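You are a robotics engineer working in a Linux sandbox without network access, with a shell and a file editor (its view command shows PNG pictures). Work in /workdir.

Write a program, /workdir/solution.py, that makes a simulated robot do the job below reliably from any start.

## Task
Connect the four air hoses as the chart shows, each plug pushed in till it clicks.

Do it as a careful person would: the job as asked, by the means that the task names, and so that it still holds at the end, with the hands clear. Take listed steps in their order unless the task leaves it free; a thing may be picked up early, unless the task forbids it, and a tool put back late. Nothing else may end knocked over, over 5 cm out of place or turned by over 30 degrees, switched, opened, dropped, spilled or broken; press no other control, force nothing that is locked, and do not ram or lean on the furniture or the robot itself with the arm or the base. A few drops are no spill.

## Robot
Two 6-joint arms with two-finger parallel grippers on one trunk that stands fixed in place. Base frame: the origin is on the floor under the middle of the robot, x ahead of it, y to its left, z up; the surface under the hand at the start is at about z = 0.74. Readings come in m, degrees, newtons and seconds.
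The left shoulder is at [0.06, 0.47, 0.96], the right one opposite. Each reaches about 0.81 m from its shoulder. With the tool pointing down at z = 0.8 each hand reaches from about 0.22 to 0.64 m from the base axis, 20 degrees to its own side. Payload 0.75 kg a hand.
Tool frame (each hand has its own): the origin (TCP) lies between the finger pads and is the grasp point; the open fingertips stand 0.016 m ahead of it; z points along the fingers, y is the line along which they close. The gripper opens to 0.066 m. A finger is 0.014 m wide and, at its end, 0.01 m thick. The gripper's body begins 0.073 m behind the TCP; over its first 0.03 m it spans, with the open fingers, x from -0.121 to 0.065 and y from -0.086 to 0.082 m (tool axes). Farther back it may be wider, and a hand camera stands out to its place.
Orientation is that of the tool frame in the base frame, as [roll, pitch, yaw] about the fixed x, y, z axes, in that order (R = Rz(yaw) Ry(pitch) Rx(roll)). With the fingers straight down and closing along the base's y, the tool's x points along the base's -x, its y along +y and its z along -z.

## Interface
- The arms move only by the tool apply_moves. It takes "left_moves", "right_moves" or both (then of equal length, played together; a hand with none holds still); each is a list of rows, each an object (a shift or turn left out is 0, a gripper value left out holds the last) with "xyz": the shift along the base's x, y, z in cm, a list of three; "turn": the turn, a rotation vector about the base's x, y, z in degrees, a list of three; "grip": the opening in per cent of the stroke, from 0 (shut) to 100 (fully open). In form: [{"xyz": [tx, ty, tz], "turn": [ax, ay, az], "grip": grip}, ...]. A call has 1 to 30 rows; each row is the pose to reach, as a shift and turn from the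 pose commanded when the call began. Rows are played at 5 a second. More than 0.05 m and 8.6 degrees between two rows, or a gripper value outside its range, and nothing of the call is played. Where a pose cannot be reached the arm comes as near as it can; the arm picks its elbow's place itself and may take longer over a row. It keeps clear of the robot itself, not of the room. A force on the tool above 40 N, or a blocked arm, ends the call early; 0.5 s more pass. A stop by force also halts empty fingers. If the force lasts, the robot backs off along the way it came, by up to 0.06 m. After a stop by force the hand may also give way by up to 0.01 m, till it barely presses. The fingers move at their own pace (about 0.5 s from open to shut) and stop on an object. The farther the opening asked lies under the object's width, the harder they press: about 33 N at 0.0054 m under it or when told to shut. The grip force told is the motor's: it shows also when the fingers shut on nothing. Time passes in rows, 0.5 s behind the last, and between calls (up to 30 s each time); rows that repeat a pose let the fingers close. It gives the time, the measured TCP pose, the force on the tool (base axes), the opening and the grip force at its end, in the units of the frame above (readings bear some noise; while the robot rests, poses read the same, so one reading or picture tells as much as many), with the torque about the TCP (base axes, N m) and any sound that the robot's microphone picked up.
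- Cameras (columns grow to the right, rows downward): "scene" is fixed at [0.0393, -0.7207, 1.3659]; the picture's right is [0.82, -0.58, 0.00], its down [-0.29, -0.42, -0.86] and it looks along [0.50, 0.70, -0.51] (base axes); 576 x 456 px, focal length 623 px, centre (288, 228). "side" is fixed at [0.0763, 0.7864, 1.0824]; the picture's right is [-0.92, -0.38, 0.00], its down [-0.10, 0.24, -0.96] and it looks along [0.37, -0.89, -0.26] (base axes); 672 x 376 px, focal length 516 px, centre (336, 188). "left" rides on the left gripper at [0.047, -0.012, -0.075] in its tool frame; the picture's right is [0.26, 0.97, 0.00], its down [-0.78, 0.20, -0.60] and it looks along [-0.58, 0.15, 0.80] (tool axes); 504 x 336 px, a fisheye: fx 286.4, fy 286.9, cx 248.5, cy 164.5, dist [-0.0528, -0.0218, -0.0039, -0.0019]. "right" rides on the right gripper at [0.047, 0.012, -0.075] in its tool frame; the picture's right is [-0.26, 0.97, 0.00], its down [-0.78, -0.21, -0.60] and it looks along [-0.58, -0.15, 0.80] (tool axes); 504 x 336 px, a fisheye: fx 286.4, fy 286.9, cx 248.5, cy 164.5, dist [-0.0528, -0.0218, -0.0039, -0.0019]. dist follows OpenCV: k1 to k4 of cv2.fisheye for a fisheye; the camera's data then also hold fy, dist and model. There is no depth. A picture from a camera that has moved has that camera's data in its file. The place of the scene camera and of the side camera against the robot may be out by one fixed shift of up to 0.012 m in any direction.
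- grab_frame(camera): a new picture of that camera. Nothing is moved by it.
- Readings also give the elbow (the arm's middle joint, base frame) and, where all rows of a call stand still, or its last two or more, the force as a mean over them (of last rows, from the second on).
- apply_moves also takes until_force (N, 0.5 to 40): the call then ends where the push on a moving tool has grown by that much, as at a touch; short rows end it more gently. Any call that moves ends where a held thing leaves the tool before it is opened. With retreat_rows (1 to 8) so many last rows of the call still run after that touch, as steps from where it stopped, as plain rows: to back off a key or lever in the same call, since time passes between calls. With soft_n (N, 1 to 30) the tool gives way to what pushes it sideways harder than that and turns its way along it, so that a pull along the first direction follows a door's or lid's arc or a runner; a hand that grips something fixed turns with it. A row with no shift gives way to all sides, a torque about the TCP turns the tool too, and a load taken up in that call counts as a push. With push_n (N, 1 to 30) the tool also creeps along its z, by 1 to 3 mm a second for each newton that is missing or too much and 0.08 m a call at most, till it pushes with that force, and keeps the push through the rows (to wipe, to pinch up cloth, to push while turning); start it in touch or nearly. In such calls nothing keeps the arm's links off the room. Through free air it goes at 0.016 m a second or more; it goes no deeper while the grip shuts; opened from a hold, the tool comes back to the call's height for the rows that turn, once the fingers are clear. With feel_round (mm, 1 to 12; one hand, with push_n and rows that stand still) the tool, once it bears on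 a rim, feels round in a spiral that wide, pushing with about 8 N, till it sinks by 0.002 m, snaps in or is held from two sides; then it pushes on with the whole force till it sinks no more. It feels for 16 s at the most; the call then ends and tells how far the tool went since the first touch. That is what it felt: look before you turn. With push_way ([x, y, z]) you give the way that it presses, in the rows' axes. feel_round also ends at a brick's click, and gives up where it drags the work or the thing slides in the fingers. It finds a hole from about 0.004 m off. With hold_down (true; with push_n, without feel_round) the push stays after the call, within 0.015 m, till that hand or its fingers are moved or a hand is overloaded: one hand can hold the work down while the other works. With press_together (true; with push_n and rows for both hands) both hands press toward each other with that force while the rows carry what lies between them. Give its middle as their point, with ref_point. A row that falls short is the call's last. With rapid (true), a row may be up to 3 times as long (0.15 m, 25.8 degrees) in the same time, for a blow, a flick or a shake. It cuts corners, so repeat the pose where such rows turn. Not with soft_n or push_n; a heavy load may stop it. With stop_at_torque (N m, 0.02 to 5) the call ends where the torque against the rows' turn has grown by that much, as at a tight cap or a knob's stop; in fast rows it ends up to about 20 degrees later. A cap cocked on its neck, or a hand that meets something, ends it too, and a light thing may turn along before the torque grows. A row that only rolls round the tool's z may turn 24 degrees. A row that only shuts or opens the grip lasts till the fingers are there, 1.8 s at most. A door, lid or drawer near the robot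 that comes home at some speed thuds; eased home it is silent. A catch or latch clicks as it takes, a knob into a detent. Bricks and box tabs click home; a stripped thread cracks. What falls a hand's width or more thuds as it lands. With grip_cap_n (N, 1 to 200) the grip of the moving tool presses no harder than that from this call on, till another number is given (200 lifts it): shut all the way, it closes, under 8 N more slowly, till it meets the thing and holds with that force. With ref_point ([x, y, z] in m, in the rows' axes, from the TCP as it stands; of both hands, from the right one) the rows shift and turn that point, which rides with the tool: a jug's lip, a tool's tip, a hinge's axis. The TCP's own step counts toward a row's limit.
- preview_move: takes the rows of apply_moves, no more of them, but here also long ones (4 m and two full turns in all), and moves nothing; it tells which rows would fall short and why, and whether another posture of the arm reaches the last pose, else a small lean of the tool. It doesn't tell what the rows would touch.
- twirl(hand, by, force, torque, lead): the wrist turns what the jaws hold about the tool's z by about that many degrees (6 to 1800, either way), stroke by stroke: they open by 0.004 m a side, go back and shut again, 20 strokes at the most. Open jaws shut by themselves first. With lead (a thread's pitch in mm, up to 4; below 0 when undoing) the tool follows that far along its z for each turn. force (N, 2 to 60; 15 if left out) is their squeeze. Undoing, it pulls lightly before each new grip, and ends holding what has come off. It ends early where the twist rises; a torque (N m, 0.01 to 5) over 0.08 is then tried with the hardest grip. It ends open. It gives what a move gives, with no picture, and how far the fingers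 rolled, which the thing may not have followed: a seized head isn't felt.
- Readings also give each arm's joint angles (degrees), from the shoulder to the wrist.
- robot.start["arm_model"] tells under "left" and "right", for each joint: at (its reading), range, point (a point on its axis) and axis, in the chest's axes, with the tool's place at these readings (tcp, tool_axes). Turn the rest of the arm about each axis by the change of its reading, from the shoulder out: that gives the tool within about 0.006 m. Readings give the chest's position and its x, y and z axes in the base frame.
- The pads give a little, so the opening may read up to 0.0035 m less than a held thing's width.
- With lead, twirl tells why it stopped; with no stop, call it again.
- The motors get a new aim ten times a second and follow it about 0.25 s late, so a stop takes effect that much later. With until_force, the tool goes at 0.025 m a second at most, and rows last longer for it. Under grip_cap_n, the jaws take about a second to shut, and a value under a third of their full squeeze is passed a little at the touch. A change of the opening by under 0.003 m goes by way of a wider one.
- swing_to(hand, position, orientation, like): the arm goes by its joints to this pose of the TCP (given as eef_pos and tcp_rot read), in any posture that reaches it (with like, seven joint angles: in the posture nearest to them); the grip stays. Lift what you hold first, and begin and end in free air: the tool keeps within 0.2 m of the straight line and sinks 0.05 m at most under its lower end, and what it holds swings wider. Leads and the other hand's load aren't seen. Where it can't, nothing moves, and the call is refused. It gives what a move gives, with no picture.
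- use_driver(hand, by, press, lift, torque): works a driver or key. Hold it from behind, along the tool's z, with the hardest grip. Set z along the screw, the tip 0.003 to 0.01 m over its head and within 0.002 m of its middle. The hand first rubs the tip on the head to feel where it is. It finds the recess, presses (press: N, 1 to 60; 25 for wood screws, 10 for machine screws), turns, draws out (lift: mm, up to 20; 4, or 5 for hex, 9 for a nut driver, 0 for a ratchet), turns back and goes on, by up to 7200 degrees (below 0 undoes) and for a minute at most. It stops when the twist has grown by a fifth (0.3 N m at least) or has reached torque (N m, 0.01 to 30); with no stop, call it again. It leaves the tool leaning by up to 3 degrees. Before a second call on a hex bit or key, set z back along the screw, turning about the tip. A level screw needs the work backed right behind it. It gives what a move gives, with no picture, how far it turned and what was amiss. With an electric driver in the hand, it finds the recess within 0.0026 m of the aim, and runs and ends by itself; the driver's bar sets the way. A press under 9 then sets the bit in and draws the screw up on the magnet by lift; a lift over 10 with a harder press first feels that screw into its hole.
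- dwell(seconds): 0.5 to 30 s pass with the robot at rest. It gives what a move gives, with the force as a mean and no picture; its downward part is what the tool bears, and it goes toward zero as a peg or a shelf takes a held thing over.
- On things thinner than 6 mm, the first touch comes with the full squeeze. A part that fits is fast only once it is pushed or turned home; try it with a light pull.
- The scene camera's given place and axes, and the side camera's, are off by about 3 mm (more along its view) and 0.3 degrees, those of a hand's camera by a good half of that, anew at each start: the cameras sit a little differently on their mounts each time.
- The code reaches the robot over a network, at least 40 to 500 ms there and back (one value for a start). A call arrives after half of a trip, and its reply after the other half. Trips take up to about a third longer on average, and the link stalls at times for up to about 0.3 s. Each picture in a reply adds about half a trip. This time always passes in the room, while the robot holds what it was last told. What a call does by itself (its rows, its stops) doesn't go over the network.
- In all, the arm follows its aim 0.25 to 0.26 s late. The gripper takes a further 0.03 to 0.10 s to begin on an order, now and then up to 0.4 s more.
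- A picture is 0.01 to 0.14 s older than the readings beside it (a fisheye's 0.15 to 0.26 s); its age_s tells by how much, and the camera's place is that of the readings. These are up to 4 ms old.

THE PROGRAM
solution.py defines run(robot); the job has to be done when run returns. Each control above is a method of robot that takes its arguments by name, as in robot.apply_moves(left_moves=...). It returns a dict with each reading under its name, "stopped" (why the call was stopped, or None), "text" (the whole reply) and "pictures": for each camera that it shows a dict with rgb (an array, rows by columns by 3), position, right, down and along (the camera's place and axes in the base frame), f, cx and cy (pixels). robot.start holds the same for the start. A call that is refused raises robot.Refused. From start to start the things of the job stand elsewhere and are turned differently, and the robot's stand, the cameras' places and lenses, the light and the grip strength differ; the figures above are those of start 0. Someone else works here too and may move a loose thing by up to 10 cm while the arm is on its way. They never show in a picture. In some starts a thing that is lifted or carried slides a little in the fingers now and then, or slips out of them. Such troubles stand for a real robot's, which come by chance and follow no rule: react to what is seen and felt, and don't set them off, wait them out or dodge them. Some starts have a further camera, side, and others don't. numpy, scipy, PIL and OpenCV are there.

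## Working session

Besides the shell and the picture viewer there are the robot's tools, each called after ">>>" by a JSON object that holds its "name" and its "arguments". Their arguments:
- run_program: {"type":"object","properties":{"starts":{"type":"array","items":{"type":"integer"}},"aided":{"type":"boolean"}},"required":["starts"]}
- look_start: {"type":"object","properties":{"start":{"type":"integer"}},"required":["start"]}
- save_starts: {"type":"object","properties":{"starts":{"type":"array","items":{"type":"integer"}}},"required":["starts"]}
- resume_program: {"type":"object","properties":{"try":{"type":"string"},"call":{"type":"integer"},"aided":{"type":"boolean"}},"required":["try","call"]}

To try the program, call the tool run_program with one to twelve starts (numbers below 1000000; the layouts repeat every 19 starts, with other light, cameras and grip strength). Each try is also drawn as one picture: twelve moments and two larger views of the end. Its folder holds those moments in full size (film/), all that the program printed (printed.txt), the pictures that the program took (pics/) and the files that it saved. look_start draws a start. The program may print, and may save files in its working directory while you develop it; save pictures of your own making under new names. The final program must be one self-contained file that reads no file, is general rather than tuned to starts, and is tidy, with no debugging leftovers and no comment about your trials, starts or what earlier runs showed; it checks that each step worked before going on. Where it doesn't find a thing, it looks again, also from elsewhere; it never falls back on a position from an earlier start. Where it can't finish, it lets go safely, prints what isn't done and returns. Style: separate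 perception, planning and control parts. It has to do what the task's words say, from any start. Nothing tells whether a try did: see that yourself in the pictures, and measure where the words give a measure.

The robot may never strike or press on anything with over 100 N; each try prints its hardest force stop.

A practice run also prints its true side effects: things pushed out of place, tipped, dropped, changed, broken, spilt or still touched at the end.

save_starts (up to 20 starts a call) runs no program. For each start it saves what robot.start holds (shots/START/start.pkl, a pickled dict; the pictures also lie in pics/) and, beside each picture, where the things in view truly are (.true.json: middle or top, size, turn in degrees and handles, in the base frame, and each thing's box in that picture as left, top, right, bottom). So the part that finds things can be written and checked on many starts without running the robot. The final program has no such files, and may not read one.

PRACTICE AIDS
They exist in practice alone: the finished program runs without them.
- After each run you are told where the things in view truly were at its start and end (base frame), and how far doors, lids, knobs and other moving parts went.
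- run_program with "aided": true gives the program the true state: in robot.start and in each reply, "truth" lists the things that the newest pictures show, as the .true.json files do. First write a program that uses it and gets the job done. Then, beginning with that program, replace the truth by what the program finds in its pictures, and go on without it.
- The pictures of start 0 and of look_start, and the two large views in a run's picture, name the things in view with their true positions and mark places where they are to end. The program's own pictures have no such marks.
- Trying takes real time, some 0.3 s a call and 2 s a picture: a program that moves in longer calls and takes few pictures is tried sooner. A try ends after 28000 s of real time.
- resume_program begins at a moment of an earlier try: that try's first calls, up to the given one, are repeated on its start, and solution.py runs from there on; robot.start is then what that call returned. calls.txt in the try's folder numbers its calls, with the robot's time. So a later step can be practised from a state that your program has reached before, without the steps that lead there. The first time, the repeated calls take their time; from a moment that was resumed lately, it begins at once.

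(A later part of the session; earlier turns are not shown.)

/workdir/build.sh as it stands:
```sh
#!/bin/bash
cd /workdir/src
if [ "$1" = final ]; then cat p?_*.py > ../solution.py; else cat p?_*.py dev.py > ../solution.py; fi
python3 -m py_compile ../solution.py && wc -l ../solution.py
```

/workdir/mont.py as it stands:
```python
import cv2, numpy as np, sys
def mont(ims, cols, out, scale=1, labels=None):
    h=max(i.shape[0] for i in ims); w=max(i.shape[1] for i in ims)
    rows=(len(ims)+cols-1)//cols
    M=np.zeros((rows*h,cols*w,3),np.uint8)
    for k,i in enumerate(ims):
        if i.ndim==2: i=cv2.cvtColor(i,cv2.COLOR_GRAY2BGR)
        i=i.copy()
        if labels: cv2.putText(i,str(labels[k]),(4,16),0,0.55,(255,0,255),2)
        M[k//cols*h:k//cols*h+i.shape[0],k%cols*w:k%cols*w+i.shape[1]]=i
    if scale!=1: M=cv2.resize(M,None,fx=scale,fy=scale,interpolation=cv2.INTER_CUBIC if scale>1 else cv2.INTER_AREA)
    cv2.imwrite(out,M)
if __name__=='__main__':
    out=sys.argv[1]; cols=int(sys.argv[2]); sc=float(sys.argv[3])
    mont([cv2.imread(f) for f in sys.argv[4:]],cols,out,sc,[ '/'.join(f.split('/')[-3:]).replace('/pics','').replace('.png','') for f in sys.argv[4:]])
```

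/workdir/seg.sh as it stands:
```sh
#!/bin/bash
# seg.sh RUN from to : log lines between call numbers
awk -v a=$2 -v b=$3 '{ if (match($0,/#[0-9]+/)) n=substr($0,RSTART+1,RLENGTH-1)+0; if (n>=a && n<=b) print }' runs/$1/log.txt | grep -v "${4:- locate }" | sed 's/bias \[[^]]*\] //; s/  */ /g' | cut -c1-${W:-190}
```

View /workdir/v/a.png

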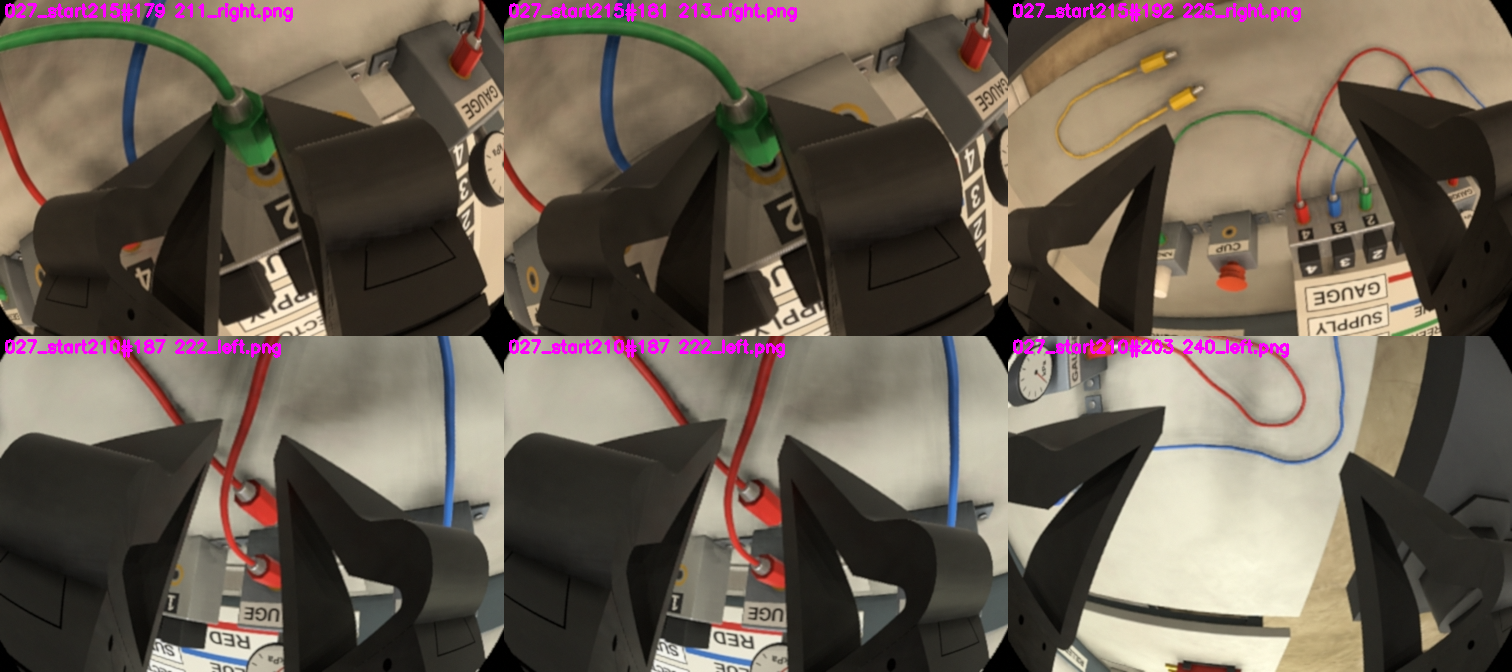

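>>> {"name": "run_program", "arguments": {"starts": [220,221,222,223,224,225,226,227,228,229], "aided": false}}

```text
start 220: the program ran to its end; ended at 695 s after 381 calls; force stops 0; side effects: none; picture: runs/028_start220/film.png
truly, at the start (base frame, m): blue air hose middle [0.356, 0.244, 0.743]; blue hose plug middle [0.324, 0.114, 0.748], turned 1.0 degrees; blue hose plug middle [0.38, 0.113, 0.748], turned 1.0 degrees; yellow air hose middle [0.352, -0.215, 0.743]; yellow hose plug middle [0.304, -0.091, 0.748], turned 12.0 degrees; yellow hose plug middle [0.359, -0.082, 0.748], turned 12.0 degrees; red air hose middle [0.481, 0.3, 0.743]; red hose plug middle [0.43, 0.177, 0.748], turned -7.0 degrees; red hose plug middle [0.485, 0.167, 0.748], turned -7.0 degrees; green air hose middle [0.507, -0.191, 0.743]; green hose plug middle [0.436, -0.084, 0.748], turned 31.0 degrees; green hose plug middle [0.485, -0.057, 0.748], turned 31.0 degrees
truly, at the end (base frame, m): blue air hose middle [0.442, 0.123, 0.761]; blue hose plug middle [0.544, -0.022, 0.78], turned 90.0 degrees; blue hose plug middle [0.544, 0.285, 0.78], turned 150.0 degrees; yellow air hose middle [0.428, -0.055, 0.759]; yellow hose plug middle [0.544, 0.066, 0.78], turned 151.0 degrees; yellow hose plug middle [0.544, -0.172, 0.78], turned 11.0 degrees; red air hose middle [0.435, 0.074, 0.759]; red hose plug middle [0.543, -0.066, 0.78], turned -90.0 degrees; red hose plug middle [0.544, 0.172, 0.78], turned 179.0 degrees; green air hose middle [0.442, -0.13, 0.759]; green hose plug middle [0.544, 0.022, 0.78], turned 93.0 degrees; green hose plug middle [0.544, -0.285, 0.78], turned -14.0 degrees
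Setback: the red plug can't be put in as it is held.
Setback: the red plug doesn't stay where it is seen.
Setback: the red plug doesn't stay where it is seen.
Setback: the fingers closed to 0.2 mm, not on the red barrel's ends alone.

start 221: the program ran to its end; ended at 577 s after 338 calls; force stops 0; side effects: none; picture: runs/028_start221/film.png
truly, at the start (base frame, m): blue air hose middle [0.449, 0.144, 0.743]; blue hose plug middle [0.364, 0.042, 0.748], turned -24.0 degrees; blue hose plug middle [0.414, 0.016, 0.748], turned -24.0 degrees; yellow air hose middle [0.427, -0.309, 0.744]; yellow hose plug middle [0.338, -0.211, 0.748], turned 17.0 degrees; yellow hose plug middle [0.386, -0.18, 0.748], turned -54.0 degrees; red air hose middle [0.493, 0.322, 0.743]; red hose plug middle [0.465, 0.192, 0.748], turned 3.0 degrees; red hose plug middle [0.521, 0.192, 0.748], turned 3.0 degrees; green air hose middle [0.426, -0.304, 0.745]; green hose plug middle [0.456, -0.172, 0.748], turned -7.0 degrees; green hose plug middle [0.504, -0.198, 0.748], turned -31.0 degrees
truly, at the end (base frame, m): blue air hose middle [0.441, 0.13, 0.761]; blue hose plug middle [0.544, -0.022, 0.78], turned 87.0 degrees; blue hose plug middle [0.543, 0.285, 0.78], turned 43.0 degrees; yellow air hose middle [0.436, -0.063, 0.773]; yellow hose plug middle [0.544, 0.066, 0.78], turned -90.0 degrees; yellow hose plug middle [0.544, -0.172, 0.78], turned 23.0 degrees; red air hose middle [0.428, 0.054, 0.758]; red hose plug middle [0.544, -0.066, 0.78], turned 129.0 degrees; red hose plug middle [0.544, 0.172, 0.78], turned 132.0 degrees; green air hose middle [0.442, -0.127, 0.759]; green hose plug middle [0.544, 0.022, 0.78], turned 90.0 degrees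; green hose plug middle [0.543, -0.285, 0.78], turned 95.0 degrees
Setback: the yellow plug can't be put in as it is held.

start 222: the program ran to its end; ended at 473 s after 283 calls; force stops 0; side effects: none; picture: runs/028_start222/film.png
truly, at the start (base frame, m): blue air hose middle [0.356, 0.138, 0.743]; blue hose plug middle [0.298, 0.03, 0.748], turned -30.0 degrees; blue hose plug middle [0.346, 0.001, 0.748], turned -29.0 degrees; yellow air hose middle [0.35, -0.199, 0.743]; yellow hose plug middle [0.367, -0.067, 0.748], turned -17.0 degrees; yellow hose plug middle [0.42, -0.085, 0.748], turned -17.0 degrees; red air hose middle [0.42, 0.246, 0.743]; red hose plug middle [0.414, 0.113, 0.748], turned 12.0 degrees; red hose plug middle [0.469, 0.122, 0.748], turned 13.0 degrees; green air hose middle [0.407, -0.371, 0.743]; green hose plug middle [0.395, -0.238, 0.748], turned -4.0 degrees; green hose plug middle [0.451, -0.245, 0.748], turned -4.0 degrees
truly, at the end (base frame, m): blue air hose middle [0.394, 0.07, 0.759]; blue hose plug middle [0.494, -0.072, 0.78], turned 90.0 degrees; blue hose plug middle [0.493, 0.235, 0.78], turned 156.0 degrees; yellow air hose middle [0.378, -0.103, 0.758]; yellow hose plug middle [0.494, 0.016, 0.78], turned -32.0 degrees; yellow hose plug middle [0.494, -0.222, 0.78], turned 12.0 degrees; red air hose middle [0.385, 0.023, 0.756]; red hose plug middle [0.494, -0.116, 0.78], turned 160.0 degrees; red hose plug middle [0.494, 0.122, 0.78], turned 161.0 degrees; green air hose middle [0.392, -0.181, 0.761]; green hose plug middle [0.494, -0.028, 0.78], turned -24.0 degrees; green hose plug middle [0.493, -0.335, 0.78], turned -21.0 degrees

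start 223: the program ran to its end; ended at 540 s after 263 calls; force stops 0; side effects: none; picture: runs/028_start223/film.png
truly, at the start (base frame, m): blue air hose middle [0.308, 0.065, 0.743]; blue hose plug middle [0.321, -0.068, 0.748], turned 21.0 degrees; blue hose plug middle [0.374, -0.051, 0.748], turned 21.0 degrees; yellow air hose middle [0.34, -0.284, 0.743]; yellow hose plug middle [0.305, -0.156, 0.748], turned 6.0 degrees; yellow hose plug middle [0.361, -0.153, 0.748], turned 6.0 degrees; red air hose middle [0.375, 0.211, 0.743]; red hose plug middle [0.394, 0.079, 0.748], turned 23.0 degrees; red hose plug middle [0.447, 0.098, 0.748], turned 23.0 degrees; green air hose middle [0.458, -0.259, 0.743]; green hose plug middle [0.411, -0.135, 0.748], turned 11.0 degrees; green hose plug middle [0.467, -0.127, 0.748], turned 11.0 degrees; hose chart middle [0.703, -0.043, 0.898], turned -89.0 degrees
truly, at the end (base frame, m): blue air hose middle [0.392, 0.03, 0.76]; blue hose plug middle [0.494, -0.122, 0.78], turned 173.0 degrees; blue hose plug middle [0.494, 0.185, 0.78], turned 128.0 degrees; yellow air hose middle [0.377, -0.153, 0.76]; yellow hose plug middle [0.493, -0.034, 0.78], turned -155.0 degrees; yellow hose plug middle [0.494, -0.272, 0.78], turned 147.0 degrees; red air hose middle [0.377, -0.047, 0.759]; red hose plug middle [0.494, -0.166, 0.779], turned 107.0 degrees; red hose plug middle [0.493, 0.072, 0.78], turned 76.0 degrees; green air hose middle [0.43, -0.24, 0.757]; green hose plug middle [0.494, -0.078, 0.78], turned -92.0 degrees; green hose plug middle [0.494, -0.385, 0.78], turned 163.0 degrees

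start 224: the program ran to its end; ended at 442 s after 252 calls; force stops 0; side effects: none; picture: runs/028_start224/film.png
truly, at the start (base frame, m): blue air hose middle [0.421, 0.17, 0.743]; blue hose plug middle [0.397, 0.049, 0.748], turned -10.0 degrees; blue hose plug middle [0.452, 0.036, 0.748], turned -10.0 degrees; yellow air hose middle [0.443, -0.34, 0.743]; yellow hose plug middle [0.398, -0.215, 0.748], turned 13.0 degrees; yellow hose plug middle [0.454, -0.208, 0.748], turned 8.0 degrees; red air hose middle [0.472, 0.267, 0.743]; red hose plug middle [0.468, 0.134, 0.748], turned 13.0 degrees; red hose plug middle [0.523, 0.144, 0.748], turned 13.0 degrees; green air hose middle [0.392, -0.241, 0.748]; green hose plug middle [0.422, -0.113, 0.748], turned -23.0 degrees; green hose plug middle [0.472, -0.139, 0.748], turned -32.0 degrees
truly, at the end (base frame, m): blue air hose middle [0.443, 0.126, 0.76]; blue hose plug middle [0.544, -0.022, 0.78], turned 91.0 degrees; blue hose plug middle [0.544, 0.285, 0.78], turned 177.0 degrees; yellow air hose middle [0.428, -0.056, 0.759]; yellow hose plug middle [0.544, 0.066, 0.78], turned 91.0 degrees; yellow hose plug middle [0.544, -0.172, 0.78], turned -138.0 degrees; red air hose middle [0.428, 0.054, 0.757]; red hose plug middle [0.544, -0.066, 0.78], turned 90.0 degrees; red hose plug middle [0.544, 0.172, 0.78], turned -128.0 degrees; green air hose middle [0.443, -0.136, 0.764]; green hose plug middle [0.544, 0.022, 0.78], turned 87.0 degrees; green hose plug middle [0.544, -0.285, 0.78], turned 116.0 degrees

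start 225: the program ran to its end; ended at 600 s after 341 calls; force stops 0; side effects: none; picture: runs/028_start225/film.png
truly, at the start (base frame, m): blue air hose middle [0.426, 0.119, 0.743]; blue hose plug middle [0.348, 0.011, 0.748], turned -20.0 degrees; blue hose plug middle [0.399, -0.011, 0.748], turned -20.0 degrees; yellow air hose middle [0.356, -0.241, 0.743]; yellow hose plug middle [0.279, -0.133, 0.748], turned 27.0 degrees; yellow hose plug middle [0.33, -0.11, 0.748], turned 27.0 degrees; red air hose middle [0.463, 0.226, 0.744]; red hose plug middle [0.419, 0.1, 0.748], turned -20.0 degrees; red hose plug middle [0.475, 0.094, 0.748], turned -17.0 degrees; green air hose middle [0.455, -0.339, 0.743]; green hose plug middle [0.408, -0.219, 0.748], turned 18.0 degrees; green hose plug middle [0.462, -0.204, 0.748], turned 18.0 degrees
truly, at the end (base frame, m): blue air hose middle [0.412, 0.088, 0.775]; blue hose plug middle [0.494, -0.072, 0.78], turned -87.0 degrees; blue hose plug middle [0.494, 0.235, 0.78], turned -165.0 degrees; yellow air hose middle [0.378, -0.101, 0.758]; yellow hose plug middle [0.494, 0.016, 0.78], turned -163.0 degrees; yellow hose plug middle [0.494, -0.222, 0.78], turned 129.0 degrees; red air hose middle [0.382, 0.02, 0.76]; red hose plug middle [0.494, -0.116, 0.78], turned 35.0 degrees; red hose plug middle [0.494, 0.122, 0.78], turned -116.0 degrees; green air hose middle [0.393, -0.18, 0.759]; green hose plug middle [0.494, -0.028, 0.78], turned 175.0 degrees; green hose plug middle [0.494, -0.335, 0.78], turned -4.0 degrees
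Setback: the yellow plug isn't where it was.

start 226: the program ran to its end; ended at 1114 s after 567 calls; force stops 0; side effects: none; picture: runs/028_start226/film.png
truly, at the start (base frame, m): blue air hose middle [0.279, 0.234, 0.741]; blue hose plug middle [0.317, 0.107, 0.748], turned 28.0 degrees; blue hose plug middle [0.366, 0.134, 0.748], turned 43.0 degrees; yellow air hose middle [0.299, -0.322, 0.743]; yellow hose plug middle [0.329, -0.192, 0.748], turned -32.0 degrees; yellow hose plug middle [0.38, -0.216, 0.748], turned -23.0 degrees; red air hose middle [0.509, 0.308, 0.743]; red hose plug middle [0.465, 0.182, 0.748], turned -4.0 degrees; red hose plug middle [0.52, 0.175, 0.748], turned -4.0 degrees; green air hose middle [0.318, -0.171, 0.743]; green hose plug middle [0.35, -0.042, 0.748], turned -23.0 degrees; green hose plug middle [0.4, -0.067, 0.748], turned -23.0 degrees
truly, at the end (base frame, m): blue air hose middle [0.445, 0.13, 0.76]; blue hose plug middle [0.544, -0.022, 0.78], turned 92.0 degrees; blue hose plug middle [0.544, 0.285, 0.78], turned -151.0 degrees; yellow air hose middle [0.433, -0.038, 0.756]; yellow hose plug middle [0.544, 0.066, 0.78], turned -30.0 degrees; yellow hose plug middle [0.544, -0.172, 0.78], turned -23.0 degrees; red air hose middle [0.491, 0.076, 0.78]; red hose plug middle [0.544, -0.066, 0.78], turned 150.0 degrees; red hose plug middle [0.544, 0.172, 0.78], turned -91.0 degrees; green air hose middle [0.443, -0.132, 0.759]; green hose plug middle [0.544, 0.022, 0.78], turned 86.0 degrees; green hose plug middle [0.544, -0.285, 0.78], turned 69.0 degrees
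Setback: the yellow plug can't be put in as it is held.
Setback: the yellow plug can't be put in as it is held.
Setback: the red plug doesn't stay where it is seen.
Setback: the red plug doesn't stay where it is seen.
Setback: the red plug can't be put in as it is held.
Setback: the left arm didn't get where it should.
Setback: the red plug can't be put in as it is held.
Setback: the red plug can't be put in as it is held.
Setback: the fingers closed to 0.1 mm, not on the red barrel's ends alone.
Setback: the red plug can't be put in as it is held.
Setback: the red plug can't be put in as it is held.

start 227: the program ran to its end; ended at 567 s after 333 calls; force stops 0; side effects: none; picture: runs/028_start227/film.png
truly, at the start (base frame, m): blue air hose middle [0.355, 0.051, 0.743]; blue hose plug middle [0.279, -0.057, 0.748], turned -20.0 degrees; blue hose plug middle [0.33, -0.08, 0.748], turned -19.0 degrees; yellow air hose middle [0.31, -0.391, 0.744]; yellow hose plug middle [0.291, -0.26, 0.748], turned -1.0 degrees; yellow hose plug middle [0.346, -0.263, 0.748], turned -18.0 degrees; red air hose middle [0.433, 0.246, 0.743]; red hose plug middle [0.429, 0.115, 0.748], turned 15.0 degrees; red hose plug middle [0.477, 0.119, 0.748], turned 10.0 degrees; green air hose middle [0.354, -0.264, 0.743]; green hose plug middle [0.39, -0.136, 0.748], turned -24.0 degrees; green hose plug middle [0.439, -0.162, 0.748], turned -24.0 degrees; hose chart middle [0.683, -0.16, 0.898], turned -89.0 degrees
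truly, at the end (base frame, m): blue air hose middle [0.424, 0.028, 0.766]; blue hose plug middle [0.494, -0.122, 0.78], turned -91.0 degrees; blue hose plug middle [0.494, 0.185, 0.78], turned -115.0 degrees; yellow air hose middle [0.379, -0.151, 0.757]; yellow hose plug middle [0.494, -0.034, 0.78], turned -30.0 degrees; yellow hose plug middle [0.494, -0.272, 0.78], turned 52.0 degrees; red air hose middle [0.407, -0.046, 0.777]; red hose plug middle [0.494, -0.166, 0.779], turned -79.0 degrees; red hose plug middle [0.494, 0.072, 0.78], turned -123.0 degrees; green air hose middle [0.392, -0.231, 0.761]; green hose plug middle [0.493, -0.078, 0.78], turned 60.0 degrees; green hose plug middle [0.494, -0.385, 0.78], turned -63.0 degrees; hose chart middle [0.683, -0.16, 0.898], turned -89.0 degrees
Setback: the red plug doesn't stay where it is seen.

start 228: the program ran to its end; ended at 689 s after 365 calls; force stops 0; side effects: none; picture: runs/028_start228/film.png
truly, at the start (base frame, m): blue air hose middle [0.273, 0.272, 0.743]; blue hose plug middle [0.27, 0.139, 0.748], turned 14.0 degrees; blue hose plug middle [0.325, 0.149, 0.748], turned 14.0 degrees; yellow air hose middle [0.351, -0.194, 0.743]; yellow hose plug middle [0.321, -0.065, 0.748], turned 4.0 degrees; yellow hose plug middle [0.377, -0.064, 0.748], turned 4.0 degrees; red air hose middle [0.458, 0.248, 0.743]; red hose plug middle [0.393, 0.138, 0.748], turned -26.0 degrees; red hose plug middle [0.442, 0.112, 0.748], turned -25.0 degrees; green air hose middle [0.467, -0.31, 0.743]; green hose plug middle [0.418, -0.189, 0.748], turned 16.0 degrees; green hose plug middle [0.472, -0.176, 0.748], turned 17.0 degrees
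truly, at the end (base frame, m): blue air hose middle [0.392, 0.132, 0.758]; blue hose plug middle [0.494, -0.022, 0.78], turned 102.0 degrees; blue hose plug middle [0.494, 0.285, 0.78], turned 152.0 degrees; yellow air hose middle [0.378, -0.053, 0.758]; yellow hose plug middle [0.494, 0.066, 0.78], turned 87.0 degrees; yellow hose plug middle [0.494, -0.172, 0.78], turned 4.0 degrees; red air hose middle [0.379, 0.047, 0.757]; red hose plug middle [0.494, -0.066, 0.78], turned 90.0 degrees; red hose plug middle [0.494, 0.172, 0.78], turned 140.0 degrees; green air hose middle [0.396, -0.128, 0.761]; green hose plug middle [0.494, 0.022, 0.78], turned -23.0 degrees; green hose plug middle [0.494, -0.285, 0.78], turned -39.0 degrees
Setback: the green plug doesn't stay where it is seen.
Setback: the green plug doesn't stay where it is seen.
Setback: the right arm: stopped in row 15 (right hand): the arm was blocked; the commanded pose is now the measured one.

start 229: the program ran to its end; ended at 752 s after 397 calls; force stops 1, the hardest at 40 N; side effects: none; picture: runs/028_start229/film.png
truly, at the start (base frame, m): blue air hose middle [0.261, 0.292, 0.743]; blue hose plug middle [0.286, 0.161, 0.748], turned 26.0 degrees; blue hose plug middle [0.338, 0.183, 0.748], turned 26.0 degrees; yellow air hose middle [0.375, -0.081, 0.743]; yellow hose plug middle [0.366, 0.05, 0.748], turned -1.0 degrees; yellow hose plug middle [0.422, 0.046, 0.748], turned -1.0 degrees; red air hose middle [0.426, 0.365, 0.743]; red hose plug middle [0.4, 0.234, 0.748], turned 4.0 degrees; red hose plug middle [0.456, 0.235, 0.748], turned 4.0 degrees; green air hose middle [0.44, -0.215, 0.743]; green hose plug middle [0.417, -0.084, 0.748], turned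 0.0 degrees; green hose plug middle [0.473, -0.086, 0.748], turned 0.0 degrees; hose chart middle [0.697, 0.089, 0.898], turned -97.0 degrees
truly, at the end (base frame, m): blue air hose middle [0.392, 0.223, 0.764]; blue hose plug middle [0.494, 0.078, 0.78], turned -133.0 degrees; blue hose plug middle [0.494, 0.385, 0.78], turned -109.0 degrees; yellow air hose middle [0.379, 0.051, 0.756]; yellow hose plug middle [0.494, 0.166, 0.78], turned 14.0 degrees; yellow hose plug middle [0.494, -0.072, 0.779], turned -78.0 degrees; red air hose middle [0.384, 0.168, 0.763]; red hose plug middle [0.493, 0.034, 0.78], turned -89.0 degrees; red hose plug middle [0.494, 0.272, 0.78], turned -104.0 degrees; green air hose middle [0.392, -0.032, 0.76]; green hose plug middle [0.494, 0.122, 0.78], turned 58.0 degrees; green hose plug middle [0.494, -0.185, 0.78], turned 81.0 degrees
Setback: the left arm: stopped in row 3 (left hand): the force on the tool passed its limit at 40 N (the readings are from after the stop); the commanded pose is now the measured one.
Setback: the left arm: stopped in row 13 (left hand): the arm was blocked; the commanded pose is now the measured one.
Setback: the red plug can't be put in as it is held.
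Setback: the red plug can't be put in as it is held.
```

```bash
cd /workdir && grep -c "doesn't stay" runs/0{20,25,27,28}*/printed.txt runs/02[36]*/log.txt | grep -v ":0"; ./build.sh
```

```text
runs/020_start100/printed.txt:1
runs/020_start108/printed.txt:1
runs/025_start209/printed.txt:1
runs/028_start220/printed.txt:2
runs/028_start226/printed.txt:2
runs/028_start227/printed.txt:1
runs/028_start228/printed.txt:2
runs/023_start127/log.txt:2
runs/026_start58/log.txt:2
runs/026_start96/log.txt:1
2481 ../solution.py
```

>>> {"name": "run_program", "arguments": {"starts": [220,226,227,228], "aided": false}}

```text
start 220: the program ran to its end; ended at 526 s after 302 calls; force stops 0; side effects: none; picture: runs/029_start220/film.png
truly, at the start (base frame, m): blue air hose middle [0.356, 0.244, 0.743]; blue hose plug middle [0.324, 0.114, 0.748], turned 1.0 degrees; blue hose plug middle [0.38, 0.113, 0.748], turned 1.0 degrees; yellow air hose middle [0.352, -0.215, 0.743]; yellow hose plug middle [0.304, -0.091, 0.748], turned 12.0 degrees; yellow hose plug middle [0.359, -0.082, 0.748], turned 12.0 degrees; red air hose middle [0.481, 0.3, 0.743]; red hose plug middle [0.43, 0.177, 0.748], turned -7.0 degrees; red hose plug middle [0.485, 0.167, 0.748], turned -7.0 degrees; green air hose middle [0.507, -0.191, 0.743]; green hose plug middle [0.436, -0.084, 0.748], turned 31.0 degrees; green hose plug middle [0.485, -0.057, 0.748], turned 31.0 degrees
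truly, at the end (base frame, m): blue air hose middle [0.442, 0.131, 0.76]; blue hose plug middle [0.544, -0.022, 0.78], turned 92.0 degrees; blue hose plug middle [0.544, 0.285, 0.78], turned 140.0 degrees; yellow air hose middle [0.427, -0.054, 0.759]; yellow hose plug middle [0.543, 0.066, 0.779], turned -5.0 degrees; yellow hose plug middle [0.544, -0.172, 0.78], turned -32.0 degrees; red air hose middle [0.428, 0.053, 0.757]; red hose plug middle [0.544, -0.066, 0.78], turned -145.0 degrees; red hose plug middle [0.544, 0.172, 0.78], turned -103.0 degrees; green air hose middle [0.443, -0.129, 0.758]; green hose plug middle [0.544, 0.022, 0.78], turned 91.0 degrees; green hose plug middle [0.544, -0.285, 0.78], turned -68.0 degrees
chart#37 r1L #50 !red plug can't be put in as it is held. lay g7R-ends lay g7R ok r1L ok g3R ok y6R ok r5L lay r5R ok b0L ok b4L ok y2R lay y2L ok inspect t=526

start 226: the program ran to its end; ended at 645 s after 340 calls; force stops 0; side effects: none; picture: runs/029_start226/film.png
truly, at the start (base frame, m): blue air hose middle [0.279, 0.234, 0.741]; blue hose plug middle [0.317, 0.107, 0.748], turned 28.0 degrees; blue hose plug middle [0.366, 0.134, 0.748], turned 43.0 degrees; yellow air hose middle [0.299, -0.322, 0.743]; yellow hose plug middle [0.329, -0.192, 0.748], turned -32.0 degrees; yellow hose plug middle [0.38, -0.216, 0.748], turned -23.0 degrees; red air hose middle [0.509, 0.308, 0.743]; red hose plug middle [0.465, 0.182, 0.748], turned -4.0 degrees; red hose plug middle [0.52, 0.175, 0.748], turned -4.0 degrees; green air hose middle [0.318, -0.171, 0.743]; green hose plug middle [0.35, -0.042, 0.748], turned -23.0 degrees; green hose plug middle [0.4, -0.067, 0.748], turned -23.0 degrees
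truly, at the end (base frame, m): blue air hose middle [0.442, 0.131, 0.76]; blue hose plug middle [0.544, -0.022, 0.78], turned 91.0 degrees; blue hose plug middle [0.544, 0.285, 0.78], turned -177.0 degrees; yellow air hose middle [0.428, -0.052, 0.758]; yellow hose plug middle [0.544, 0.066, 0.78], turned 64.0 degrees; yellow hose plug middle [0.544, -0.172, 0.78], turned -36.0 degrees; red air hose middle [0.428, 0.055, 0.758]; red hose plug middle [0.544, -0.066, 0.78], turned -179.0 degrees; red hose plug middle [0.544, 0.172, 0.78], turned 118.0 degrees; green air hose middle [0.442, -0.131, 0.761]; green hose plug middle [0.544, 0.022, 0.78], turned 89.0 degrees; green hose plug middle [0.544, -0.285, 0.78], turned 45.0 degrees
chart#37 r1L-ends lay g7R ok g3R ok y6R ok b0L ok b4L miss ok r1L-hose #191 !red plug doesn't stay where it is seen. r1L-hose #200 !red plug doesn't stay where it is seen. y2L-ends lay y2L ok r5L-ends lay r1L lay r1L ok r5L lay r5R ok inspect t=645

start 227: the program ran to its end; ended at 489 s after 295 calls; force stops 0; side effects: none; picture: runs/029_start227/film.png
truly, at the start (base frame, m): blue air hose middle [0.355, 0.051, 0.743]; blue hose plug middle [0.279, -0.057, 0.748], turned -20.0 degrees; blue hose plug middle [0.33, -0.08, 0.748], turned -19.0 degrees; yellow air hose middle [0.31, -0.391, 0.744]; yellow hose plug middle [0.291, -0.26, 0.748], turned -1.0 degrees; yellow hose plug middle [0.346, -0.263, 0.748], turned -18.0 degrees; red air hose middle [0.433, 0.246, 0.743]; red hose plug middle [0.429, 0.115, 0.748], turned 15.0 degrees; red hose plug middle [0.477, 0.119, 0.748], turned 10.0 degrees; green air hose middle [0.354, -0.264, 0.743]; green hose plug middle [0.39, -0.136, 0.748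], turned -24.0 degrees; green hose plug middle [0.439, -0.162, 0.748], turned -24.0 degrees; hose chart middle [0.683, -0.16, 0.898], turned -89.0 degrees
truly, at the end (base frame, m): blue air hose middle [0.414, 0.03, 0.764]; blue hose plug middle [0.494, -0.122, 0.78], turned -89.0 degrees; blue hose plug middle [0.494, 0.185, 0.78], turned -162.0 degrees; yellow air hose middle [0.378, -0.149, 0.76]; yellow hose plug middle [0.494, -0.034, 0.78], turned 12.0 degrees; yellow hose plug middle [0.494, -0.272, 0.78], turned 17.0 degrees; red air hose middle [0.424, -0.032, 0.779]; red hose plug middle [0.494, -0.165, 0.78], turned 50.0 degrees; red hose plug middle [0.494, 0.072, 0.78], turned 163.0 degrees; green air hose middle [0.392, -0.231, 0.76]; green hose plug middle [0.494, -0.078, 0.78], turned 35.0 degrees; green hose plug middle [0.494, -0.385, 0.78], turned 55.0 degrees; hose chart middle [0.683, -0.16, 0.898], turned -89.0 degrees
chart#44 r1L-ends lay r1L ok g7R ok r5R #114 !red plug doesn't stay where it is seen. r5L-ends #123 !fingers closed to 0.1 mm, not on the red barrel's ends alone. r5R lay r5R ok b0L ok b4R ok y6R ok y2R ok g3R ok inspect t=489

start 228: the program ran to its end; ended at 637 s after 360 calls; force stops 0; side effects: none; picture: runs/029_start228/film.png
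truly, at the start (base frame, m): blue air hose middle [0.273, 0.272, 0.743]; blue hose plug middle [0.27, 0.139, 0.748], turned 14.0 degrees; blue hose plug middle [0.325, 0.149, 0.748], turned 14.0 degrees; yellow air hose middle [0.351, -0.194, 0.743]; yellow hose plug middle [0.321, -0.065, 0.748], turned 4.0 degrees; yellow hose plug middle [0.377, -0.064, 0.748], turned 4.0 degrees; red air hose middle [0.458, 0.248, 0.743]; red hose plug middle [0.393, 0.138, 0.748], turned -26.0 degrees; red hose plug middle [0.442, 0.112, 0.748], turned -25.0 degrees; green air hose middle [0.467, -0.31, 0.743]; green hose plug middle [0.418, -0.189, 0.748], turned 16.0 degrees; green hose plug middle [0.472, -0.176, 0.748], turned 17.0 degrees
truly, at the end (base frame, m): blue air hose middle [0.392, 0.131, 0.759]; blue hose plug middle [0.494, -0.022, 0.78], turned -105.0 degrees; blue hose plug middle [0.494, 0.285, 0.78], turned 171.0 degrees; yellow air hose middle [0.378, -0.052, 0.758]; yellow hose plug middle [0.494, 0.066, 0.78], turned 87.0 degrees; yellow hose plug middle [0.493, -0.172, 0.78], turned -8.0 degrees; red air hose middle [0.379, 0.046, 0.757]; red hose plug middle [0.494, -0.066, 0.78], turned 93.0 degrees; red hose plug middle [0.494, 0.172, 0.78], turned -142.0 degrees; green air hose middle [0.398, -0.129, 0.758]; green hose plug middle [0.494, 0.022, 0.78], turned 28.0 degrees; green hose plug middle [0.494, -0.285, 0.78], turned 107.0 degrees
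chart#38 g7R-ends lay g7R ok r1L lay r1L ok g3R-hose lay retrace #136 !right arm: row 14 (right hand): the arm was blocked; the commanded po back g3R-hose #158 !green plug doesn't stay where it is seen. y6R ok g3R-hose lay g3L ok r5L ok b0L ok b4L ok y2R miss ok inspect press1 ok press7 ok t=637
```

```bash
cd /workdir && W=170 ./seg.sh 029_start226 180 201; echo; W=170 ./seg.sh 029_start227 104 124; echo; W=170 ./seg.sh 029_start228 122 160; python3 t_view.py 029_start226:184,188,199 029_start227:109,113 029_start228:131
```

```text
 #180 grip 0.0266 () 0.0 0.0265 F [ 8.1 -11.7 -2.1] (0.5310 -0.0217 0.7898) yaw -168.5 pitch -34.2
 #181 l t=332 [504.9 -11.66 825.23] miss [ 0.3 -0.08 0.36] F [ 13.1 -17.2 -6. ] w 0.0265
 #182 PORTS {4: np.float64(13.8)}
 #183 l t=335 [319.15 58.02 940.07] miss [-0.81 -1.93 0.07] F [ 7.4 -13.4 -0.9] w 0.0662
 #184 plugs r5 0.384 0.080 0.748 -117 l2.4; r1 0.410 0.072 0.748 -122 l2.5; y2 0.433 -0.081 0.748 39 l2.0 
STEP #184 ('red', 1, '(0.4098 0.0722 0.7479) yaw -122.5 pitch -0.0', 'left hose 0.020 (22, 0, 0) cost 10.8 direct 0')
 known r1 0.410 0.072 0.748 -122 l2.5; r5 0.384 0.080 0.748 -117 l2.4; y2 0.433 -0.081 0.748 39 l2.0 stale []
 #185 l t=344 [460.09 141.46 817.14] miss [ 0.92 -0.23 0.46] F [-9.1 5.3 2.5] w 0.02
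 #186 plugs r1 0.409 0.071 0.748 -124 l2.2 
 #187 l t=350 [376.38 91.43 823.63] miss [ 0.54 -1.32 0.81] F [ 1.2 -0.8 4.3] w 0.037
 #188 plugs r5 0.383 0.079 0.748 -117 l2.4; r1 0.409 0.072 0.749 -123 l2.5 
 #189 l t=356 [461.4 143.94 815.16] miss [ 0.71 0.31 -1.52] F [-1.5 0.6 3. ] w 0.02
 #190 plugs r1 0.409 0.071 0.748 -124 l1.6 
 #191 l t=359 [451.45 132.27 816.65] miss [ 0.41 -1.39 -0.04] F [10.6 -8. -5.6] w 0.02
!! Setback: the red plug doesn't stay where it is seen.
 #192 l t=363 [319.68 59.03 939.65] miss [-0.28 -0.91 -0.35] F [ 7.7 -13. 0.2] w 0.0659
 #193 plugs r5 0.384 0.079 0.748 -118 l2.4; r1 0.410 0.072 0.748 -123 l2.5; y2 0.433 -0.081 0.748 39 l2.0 
STEP #193 ('red', 1, '(0.4099 0.0716 0.7479) yaw -123.0 pitch -0.1', 'left hose 0.020 (16, 0, 0) cost 13.0 direct 0')
 known r1 0.410 0.072 0.748 -123 l2.5; r5 0.384 0.079 0.748 -118 l2.4; y2 0.433 -0.081 0.748 39 l2.0 stale []
 #194 l t=373 [459.1 139.39 818.82] miss [0.87 0.14 0.05] F [-9.5 5.6 2.4] w 0.0203
 #195 plugs r1 0.409 0.071 0.748 -124 l2.1 
 #196 l t=378 [376.65 93.23 822.5 ] miss [ 0.47 -0.08 -0.38] F [ 8.1 -10.1 -5.3] w 0.0372
 #197 plugs r5 0.383 0.079 0.748 -117 l2.5; r1 0.409 0.072 0.748 -123 l2.5 
 #198 l t=383 [458.41 140.05 818.69] miss [ 0.98 0.68 -0.08] F [-11.8 7.7 1.7] w 0.0202
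 #199 plugs r1 0.409 0.071 0.748 -124 l1.5 
 #200 l t=388 [376.35 92.49 823.01] miss [ 0.32 -0.79 0.46] F [ 7.6 -9.2 -5.7] w 0.0372
!! Setback: the red plug doesn't stay where it is seen.
 #201 l t=390 [319.56 58.37 938.83] miss [-0.41 -1.57 -1.17] F [ 1.1 -1.4 -6. ] w 0.0659

 #104 r t=175 [ 479.89 -381.33 831.46] miss [-1.02 0.96 -0.5 ] F [ 8.4 1.3 -6.2] w 0.0264
 #105 PORTS {7: np.float64(14.2)}
 #106 r t=179 [ 339.98 -357.47 960.45] miss [-0.06 2.53 0.45] F [ 3.2 0.4 -4.8] w 0.0661
 #107 plugs r5 0.458 0.087 0.748 22 l1.2; y2 0.294 -0.258 0.748 62 l2.5; y6 0.348 -0.275 0.748 68 l2.5; g3 0.396 -0.134 0.748 63 l2.2; b0 0.337 -0.074 0.748 -112 l2.2; b4
STEP #107 ('red', 5, '(0.4577 0.0874 0.7480) yaw 22.1 pitch -0.1', 'right barrel 0.031 (28, 7, 0) cost 10.7 direct 1')
 known r5 0.458 0.087 0.748 22 l1.2; g3 0.396 -0.134 0.748 63 l2.2; b0 0.337 -0.074 0.748 -112 l2.2; b4 0.285 -0.052 0.748 -113 l2.2; y2 0.294 -0.258 0.748 62 l2.5; y6 0.
 #108 r t=184 [423.6 66.06 817.08] miss [-1.38 0.94 0.62] F [ -7.9 -12.3 2.2] w 0.0312
 #109 plugs r5 0.461 0.083 0.749 16 l1.7 
 #110 r t=186 [416.94 64.09 812.18] miss [-0.81 1.38 0.13] F [ 8.9 16.2 -5.7] w 0.0312
 #111 plugs r5 0.459 0.083 0.749 15 l1.7 
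 #112 r t=188 [377.65 61.72 812.75] miss [-1.24 0.5 -1.05] F [ -7. -14.4 2.2] w 0.0201
 #113 plugs r5 0.459 0.083 0.748 15 l1.8 
 #114 r t=189 [348.23 58.18 814.56] miss [0.98 0.02 0.77] F [ 7.1 16.6 -6. ] w 0.0201
!! Setback: the red plug doesn't stay where it is seen.
 #115 r t=191 [258.58 -19.22 960.12] miss [-1.38 0.76 0.12] F [ 5.9 13.4 -0.5] w 0.0661
 #116 plugs r5 0.458 0.082 0.748 14 l1.9; y6 0.349 -0.279 0.748 67 l1.9; y2 0.295 -0.262 0.748 62 l2.4; g3 0.396 -0.137 0.748 64 l2.0; b4 0.287 -0.055 0.748 -112 l2.5; b0
STEP #116 ('red', 5, '(0.4575 0.0817 0.7480) yaw 14.1 pitch -0.3', "left barrel's ends 0.037 (28, 0, -78) cost 10.7 direct 0")
 known r5 0.458 0.082 0.748 14 l1.9; g3 0.396 -0.137 0.748 64 l2.0; b0 0.339 -0.077 0.748 -111 l2.5; b4 0.287 -0.055 0.748 -112 l2.5; y2 0.295 -0.262 0.748 62 l2.4; y6 0.
 #117 r t=196 [ 340.08 -360.54 959.9 ] miss [ 0.04 -0.53 -0.1 ] F [ 8.3 3.1 -0.1] w 0.0661
 #118 l t=198 [441.33 115.66 820.52] miss [ 1.25 -1.61 -2.13] F [-6.5 6.9 2.4] w 0.037
 #119 plugs r5 0.460 0.082 0.748 17 l2.5; b4 0.287 -0.056 0.748 -113 l1.8; b0 0.339 -0.077 0.748 -112 l1.8 
 REGARD left barrel's ends 0.037 (28, 0, -78) cost 10.7 direct 0 (0.4602 0.0819 0.7482) yaw 17.0 pitch 1.7 grip (0.4602 0.0819 0.7482) yaw 17.0 pitch 1.7
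 #120 l t=200 [450.18 98.46 783.58] miss [-1. 0.31 0.48] F [-7.2 6.7 4.9] w 0.037
 #121 plugs r5 0.459 0.083 0.749 14 l2.1 
 REGARD left barrel's ends 0.037 (28, 0, -78) cost 10.7 direct 0 (0.4593 0.0826 0.7491) yaw 14.3 pitch -1.2 grip (0.4593 0.0826 0.7491) yaw 14.3 pitch -1.2
 #122 l t=203 [457.32 90.24 768.56] miss [ 2.09 -0.61 2.28] F [-7.7 6.7 4.6] w 0.037
 #123 grip 0 () 26.4 0.0001 F [-4.1 1.9 3.5] (0.4556 0.0879 0.7689) yaw 115.8 pitch -28.5
!! Setback: the fingers closed to 0.1 mm, not on the red barrel's ends alone.
 #124 grip 0.011099999999999999 () 0.1 0.0112 F [-1.7 1.8 4.1] (0.4566 0.0885 0.7690) yaw 115.9 pitch -28.6

 #122 l t=217 [341.48 199.71 948.16] miss [ 1.48 -0.27 -1.84] F [ 7.5 -6. -1.4] w 0.0658
 #123 plugs r5 0.336 0.089 0.748 -101 l2.5; y2 0.323 -0.059 0.748 91 l2.1; y6 0.380 -0.073 0.748 95 l2.1; b0 0.325 0.155 0.748 -79 l2.5; b4 0.270 0.143 0.748 -79 l2.0 
 #124 plugs r5 0.336 0.089 0.748 -101 l1.7; y2 0.323 -0.057 0.748 91 l2.0; y6 0.380 -0.072 0.748 94 l2.1; g3 0.451 -0.277 0.748 11 l1.5 
STEP #124 ('green', 3, '(0.4509 -0.2769 0.7480) yaw 11.5 pitch 0.1', 'right hose 0.020 (28, 7, 0) cost 10.3 direct 0')
 known y6 0.380 -0.072 0.748 94 l2.1; y2 0.323 -0.057 0.748 91 l2.0; b0 0.325 0.155 0.748 -79 l2.5; b4 0.270 0.143 0.748 -79 l2.0; g3 0.451 -0.277 0.748 11 l1.5; r5 0.336
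 #125 l t=222 [339.63 359.23 960.1 ] miss [-0.36 -0.75 0.1 ] F [ 8.3 -3.9 2.4] w 0.0658
 #126 r t=225 [ 354.1 -339.53 813.07] miss [ 0.86 1.07 -1.35] F [2.4 0.3 3.2] w 0.0205
 #127 plugs y2 0.323 -0.057 0.748 92 l1.6 
 REGARD right hose 0.020 (28, 7, 0) cost 10.4 direct 0 (0.4509 -0.2769 0.7480) yaw 11.5 pitch 0.1 grip (0.3845 -0.3064 0.7425) yaw 39.5 pitch 0.0
 #128 r t=228 [ 373. -322.49 773.29] miss [-0.5 -1.84 -1.68] F [-6.6 -2.9 5.3] w 0.0205
 #129 plugs g3 0.453 -0.277 0.748 13 l1.8 
 REGARD right hose 0.020 (28, 7, 0) cost 10.2 direct 0 (0.4529 -0.2765 0.7479) yaw 12.6 pitch -0.1 grip (0.3826 -0.3082 0.7425) yaw 40.9 pitch 0.0
 #130 r t=230 [ 376.82 -315.46 758.44] miss [-0.85 -0.51 0.99] F [-7.4 -3.2 7.5] w 0.0204
 #131 grip 0 () 32.6 0.0026 F [-4.2 -1.8 5. ] (0.3779 -0.3151 0.7577) yaw -143.2 pitch -27.9
 #132 grip 0 (6,) 6.6 0.0034 F [-3.1 -0.2 4.4] (0.3778 -0.3145 0.7577) yaw -142.8 pitch -27.9
 #133 r t=235 [ 375.42 -313.87 782.15] miss [-2.29 0.72 -0.5 ] F [ 5.9 2.2 -7.6] w 0.0034
 #133 held [-69.62 -21.42 46.02] lean 24.3 yaw -26.9 firm False snared False w 0.0034
 LAY (0.4316 -0.0900 0.7480) yaw 28.3 pitch 0.0 doubtful False
 RETRACE #136 [ 378.95 -311.71 789.47] [2.1 0.1 1.7]
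!! Setback: the right arm: stopped in row 14 (right hand): the arm was blocked; the commanded pose is now the measured one.
 LAY (0.4529 -0.2765 0.7480) yaw 12.6 pitch 0.0 doubtful True
 #137 r t=246 [ 376.13 -313.93 781.42] miss [-0.61 1.58 -0.4 ] F [-2. 0. 2.8] w 0.0037
 #137 held [-69.62 -21.42 46.02] lean 24.3 yaw -26.9 firm False snared False w 0.0037
 #138 r t=248 [ 376.93 -315.07 761.2 ] miss [0.22 0.44 1.39] F [-7.1 -0.4 3.8] w 0.0037
 #139 grip 0.0147 () 0.2 0.0145 F [-3.6 0. 3.4] (0.3784 -0.3150 0.7616) yaw -142.8 pitch -28.2
 #140 r t=251 [ 365.16 -331.9 801.73] miss [-0.19 0.86 0.91] F [ 7.7 3. -6.9] w 0.0144
 #141 r t=255 [ 239.19 -118.95 983.54] miss [-0.79 1.06 3.54] F [-2.4 -3.7 -5.5] w 0.0655
 #142 plugs y6 0.381 -0.072 0.748 96 l2.5; y2 0.325 -0.057 0.748 91 l2.0; g 0.482 -0.268 0.748 -1 l0.8; b0 0.328 0.158 0.748 -79 l2.3; b4 0.272 0.147 0.748 -79 l2.2 
 #143 plugs r 0.335 0.091 0.748 -101 l0.6; y2 0.325 -0.057 0.748 91 l1.7; y6 0.381 -0.072 0.748 96 l1.7; b4 0.269 0.144 0.748 -78 l2.3; b0 0.324 0.155 0.748 -78 l2.3 
STEP #143 ('green', 3, '(0.4822 -0.2683 0.7479) yaw -1.2 pitch -0.2', 'right hose 0.020 (28, 0, 0) cost 10.5 direct 0')
 known y6 0.381 -0.072 0.748 96 l1.7; y2 0.325 -0.057 0.748 91 l1.7; b0 0.324 0.155 0.748 -78 l2.3; b4 0.269 0.144 0.748 -78 l2.3; g3 0.482 -0.268 0.748 -1 l0.8; r5 0.335
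 #144 r t=262 [ 398.83 -264.87 814.84] miss [-0.4 1.68 1.02] F [0.8 3.2 4.5] w 0.02
 #145 plugs g3 0.480 -0.268 0.748 -1 l1.2 
 REGARD right hose 0.020 (28, 0, 0) cost 10.0 direct 0 (0.4804 -0.2684 0.7484) yaw -1.0 pitch -0.4 grip (0.4354 -0.2677 0.7425) yaw -1.0 pitch 0.0
 #146 r t=264 [ 416.96 -267.62 774.63] miss [-1.65 -0.33 0.55] F [-6.7 -4.3 4.8] w 0.02
 #147 plugs g3 0.480 -0.268 0.749 -1 l1.6 
 #148 r t=267 [ 405.04 -269.27 796.61] miss [-0.2 -1.98 -0.08] F [ 6.7 5.1 -7.7] w 0.02
 #149 r t=268 [ 394.17 -267.19 795.53] miss [ 1.41 -1.17 -0.62] F [ 7.2 5.4 -6.4] w 0.02
 #150 r t=269 [ 403.29 -266.18 773.61] miss [-1.18 0.35 -0.47] F [-6.1 -4.3 5. ] w 0.02
 #151 plugs g3 0.481 -0.268 0.749 -1 l1.8 
 #152 r t=271 [ 393.27 -266.04 796.72] miss [ 1.66 -0.55 0.98] F [ 7. 4.3 -8. ] w 0.02
 #153 r t=273 [ 407.45 -267.58 795.88] miss [-0.32 -0.36 -0.27] F [-6.1 -3.9 3.5] w 0.02
 #154 r t=274 [ 420.28 -265.51 772.33] miss [ 0.78 1.84 -1.75] F [-6.6 -3.3 5.6] w 0.02
 #155 plugs g3 0.480 -0.268 0.749 -1 l1.8 
 #156 r t=276 [ 408.86 -265.78 792.92] miss [ 0.29 -0.58 -1.49] F [ 6.5 5. -6.8] w 0.02
 #157 r t=279 [ 383.71 -291.8 801.09] miss [-0.18 1.34 1.52] F [ 7. 4.5 -4.8] w 0.02
 #158 r t=280 [ 390.56 -289.52 776.3 ] miss [0.36 0.87 0.76] F [-6.2 -2.9 3.7] w 0.02
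!! Setback: the green plug doesn't stay where it is seen.
 #159 r t=282 [ 380.27 -294.75 819.52] miss [ 1.01 -0.49 -0.09] F [ 7. 4.1 -5.5] w 0.02
 #160 r t=284 [ 237.19 -119.82 978.27] miss [-2.78 0.19 -1.72] F [ 0.7 0.3 -6. ] w 0.0657
```

View /workdir/v/a.png

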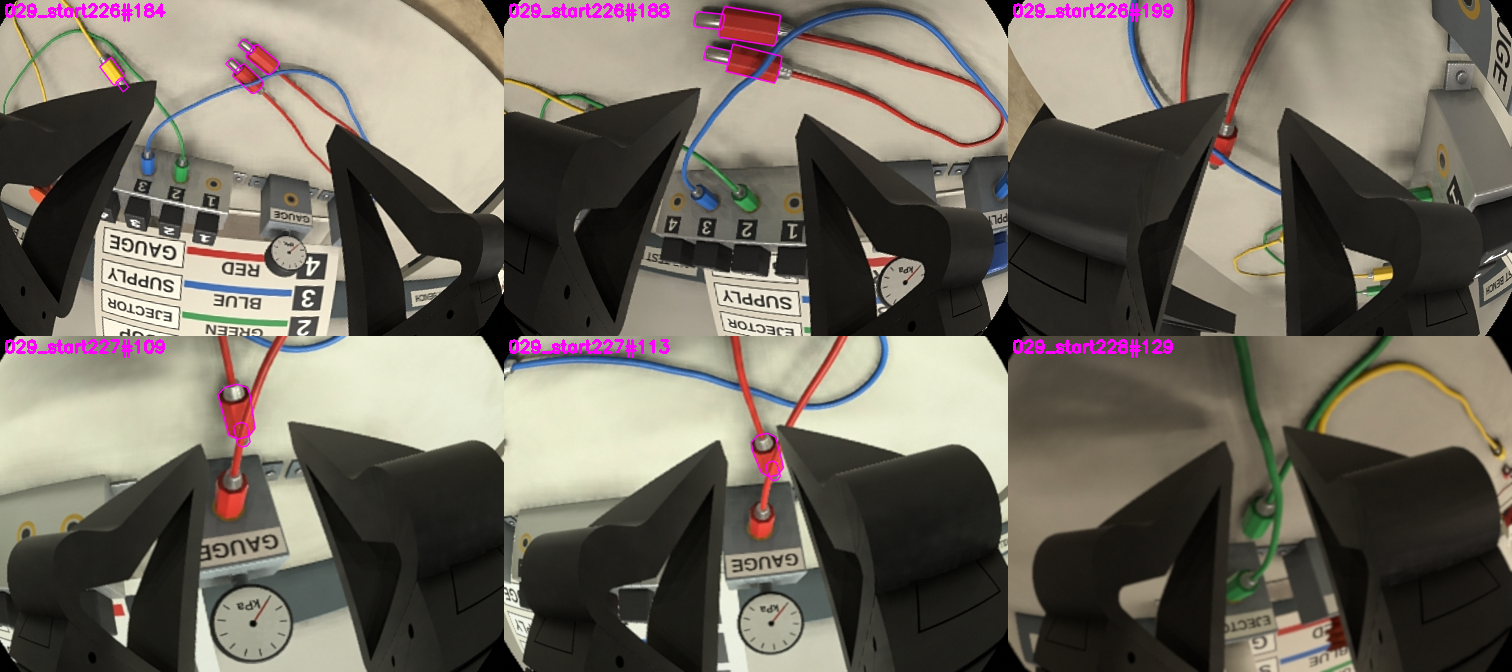

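```bash
cd /workdir && cp solution_final_027.py solution.py; grep -c . runs/028_start226/calls.txt; grep swing runs/028_start226/calls.txt | tr '\n' ';'; python3 - <<'E'
import os,cv2
from mont import mont
run='028_start226'
calls=[int(l.split()[0]) for l in open(f'runs/{run}/calls.txt') if 'grab_frame' in l]
fs=sorted((f for f in os.listdir(f'runs/{run}/pics') if f.endswith('png') and not f.startswith('000')),key=lambda f:int(f.split('_')[0]))
m=dict(zip(calls,fs[len(fs)-len(calls):]))
ns=[n for n in calls if 290<n<545][::4][:25]
mont([cv2.imread(f'runs/{run}/pics/'+m[n]) for n in ns],5,'v/a.png',0.62,[str(n) for n in ns])
E
```

```text
567
1 1.1 s swing_to;3 5.6 s swing_to;311 615.5 s swing_to;426 851.1 s swing_to;
```

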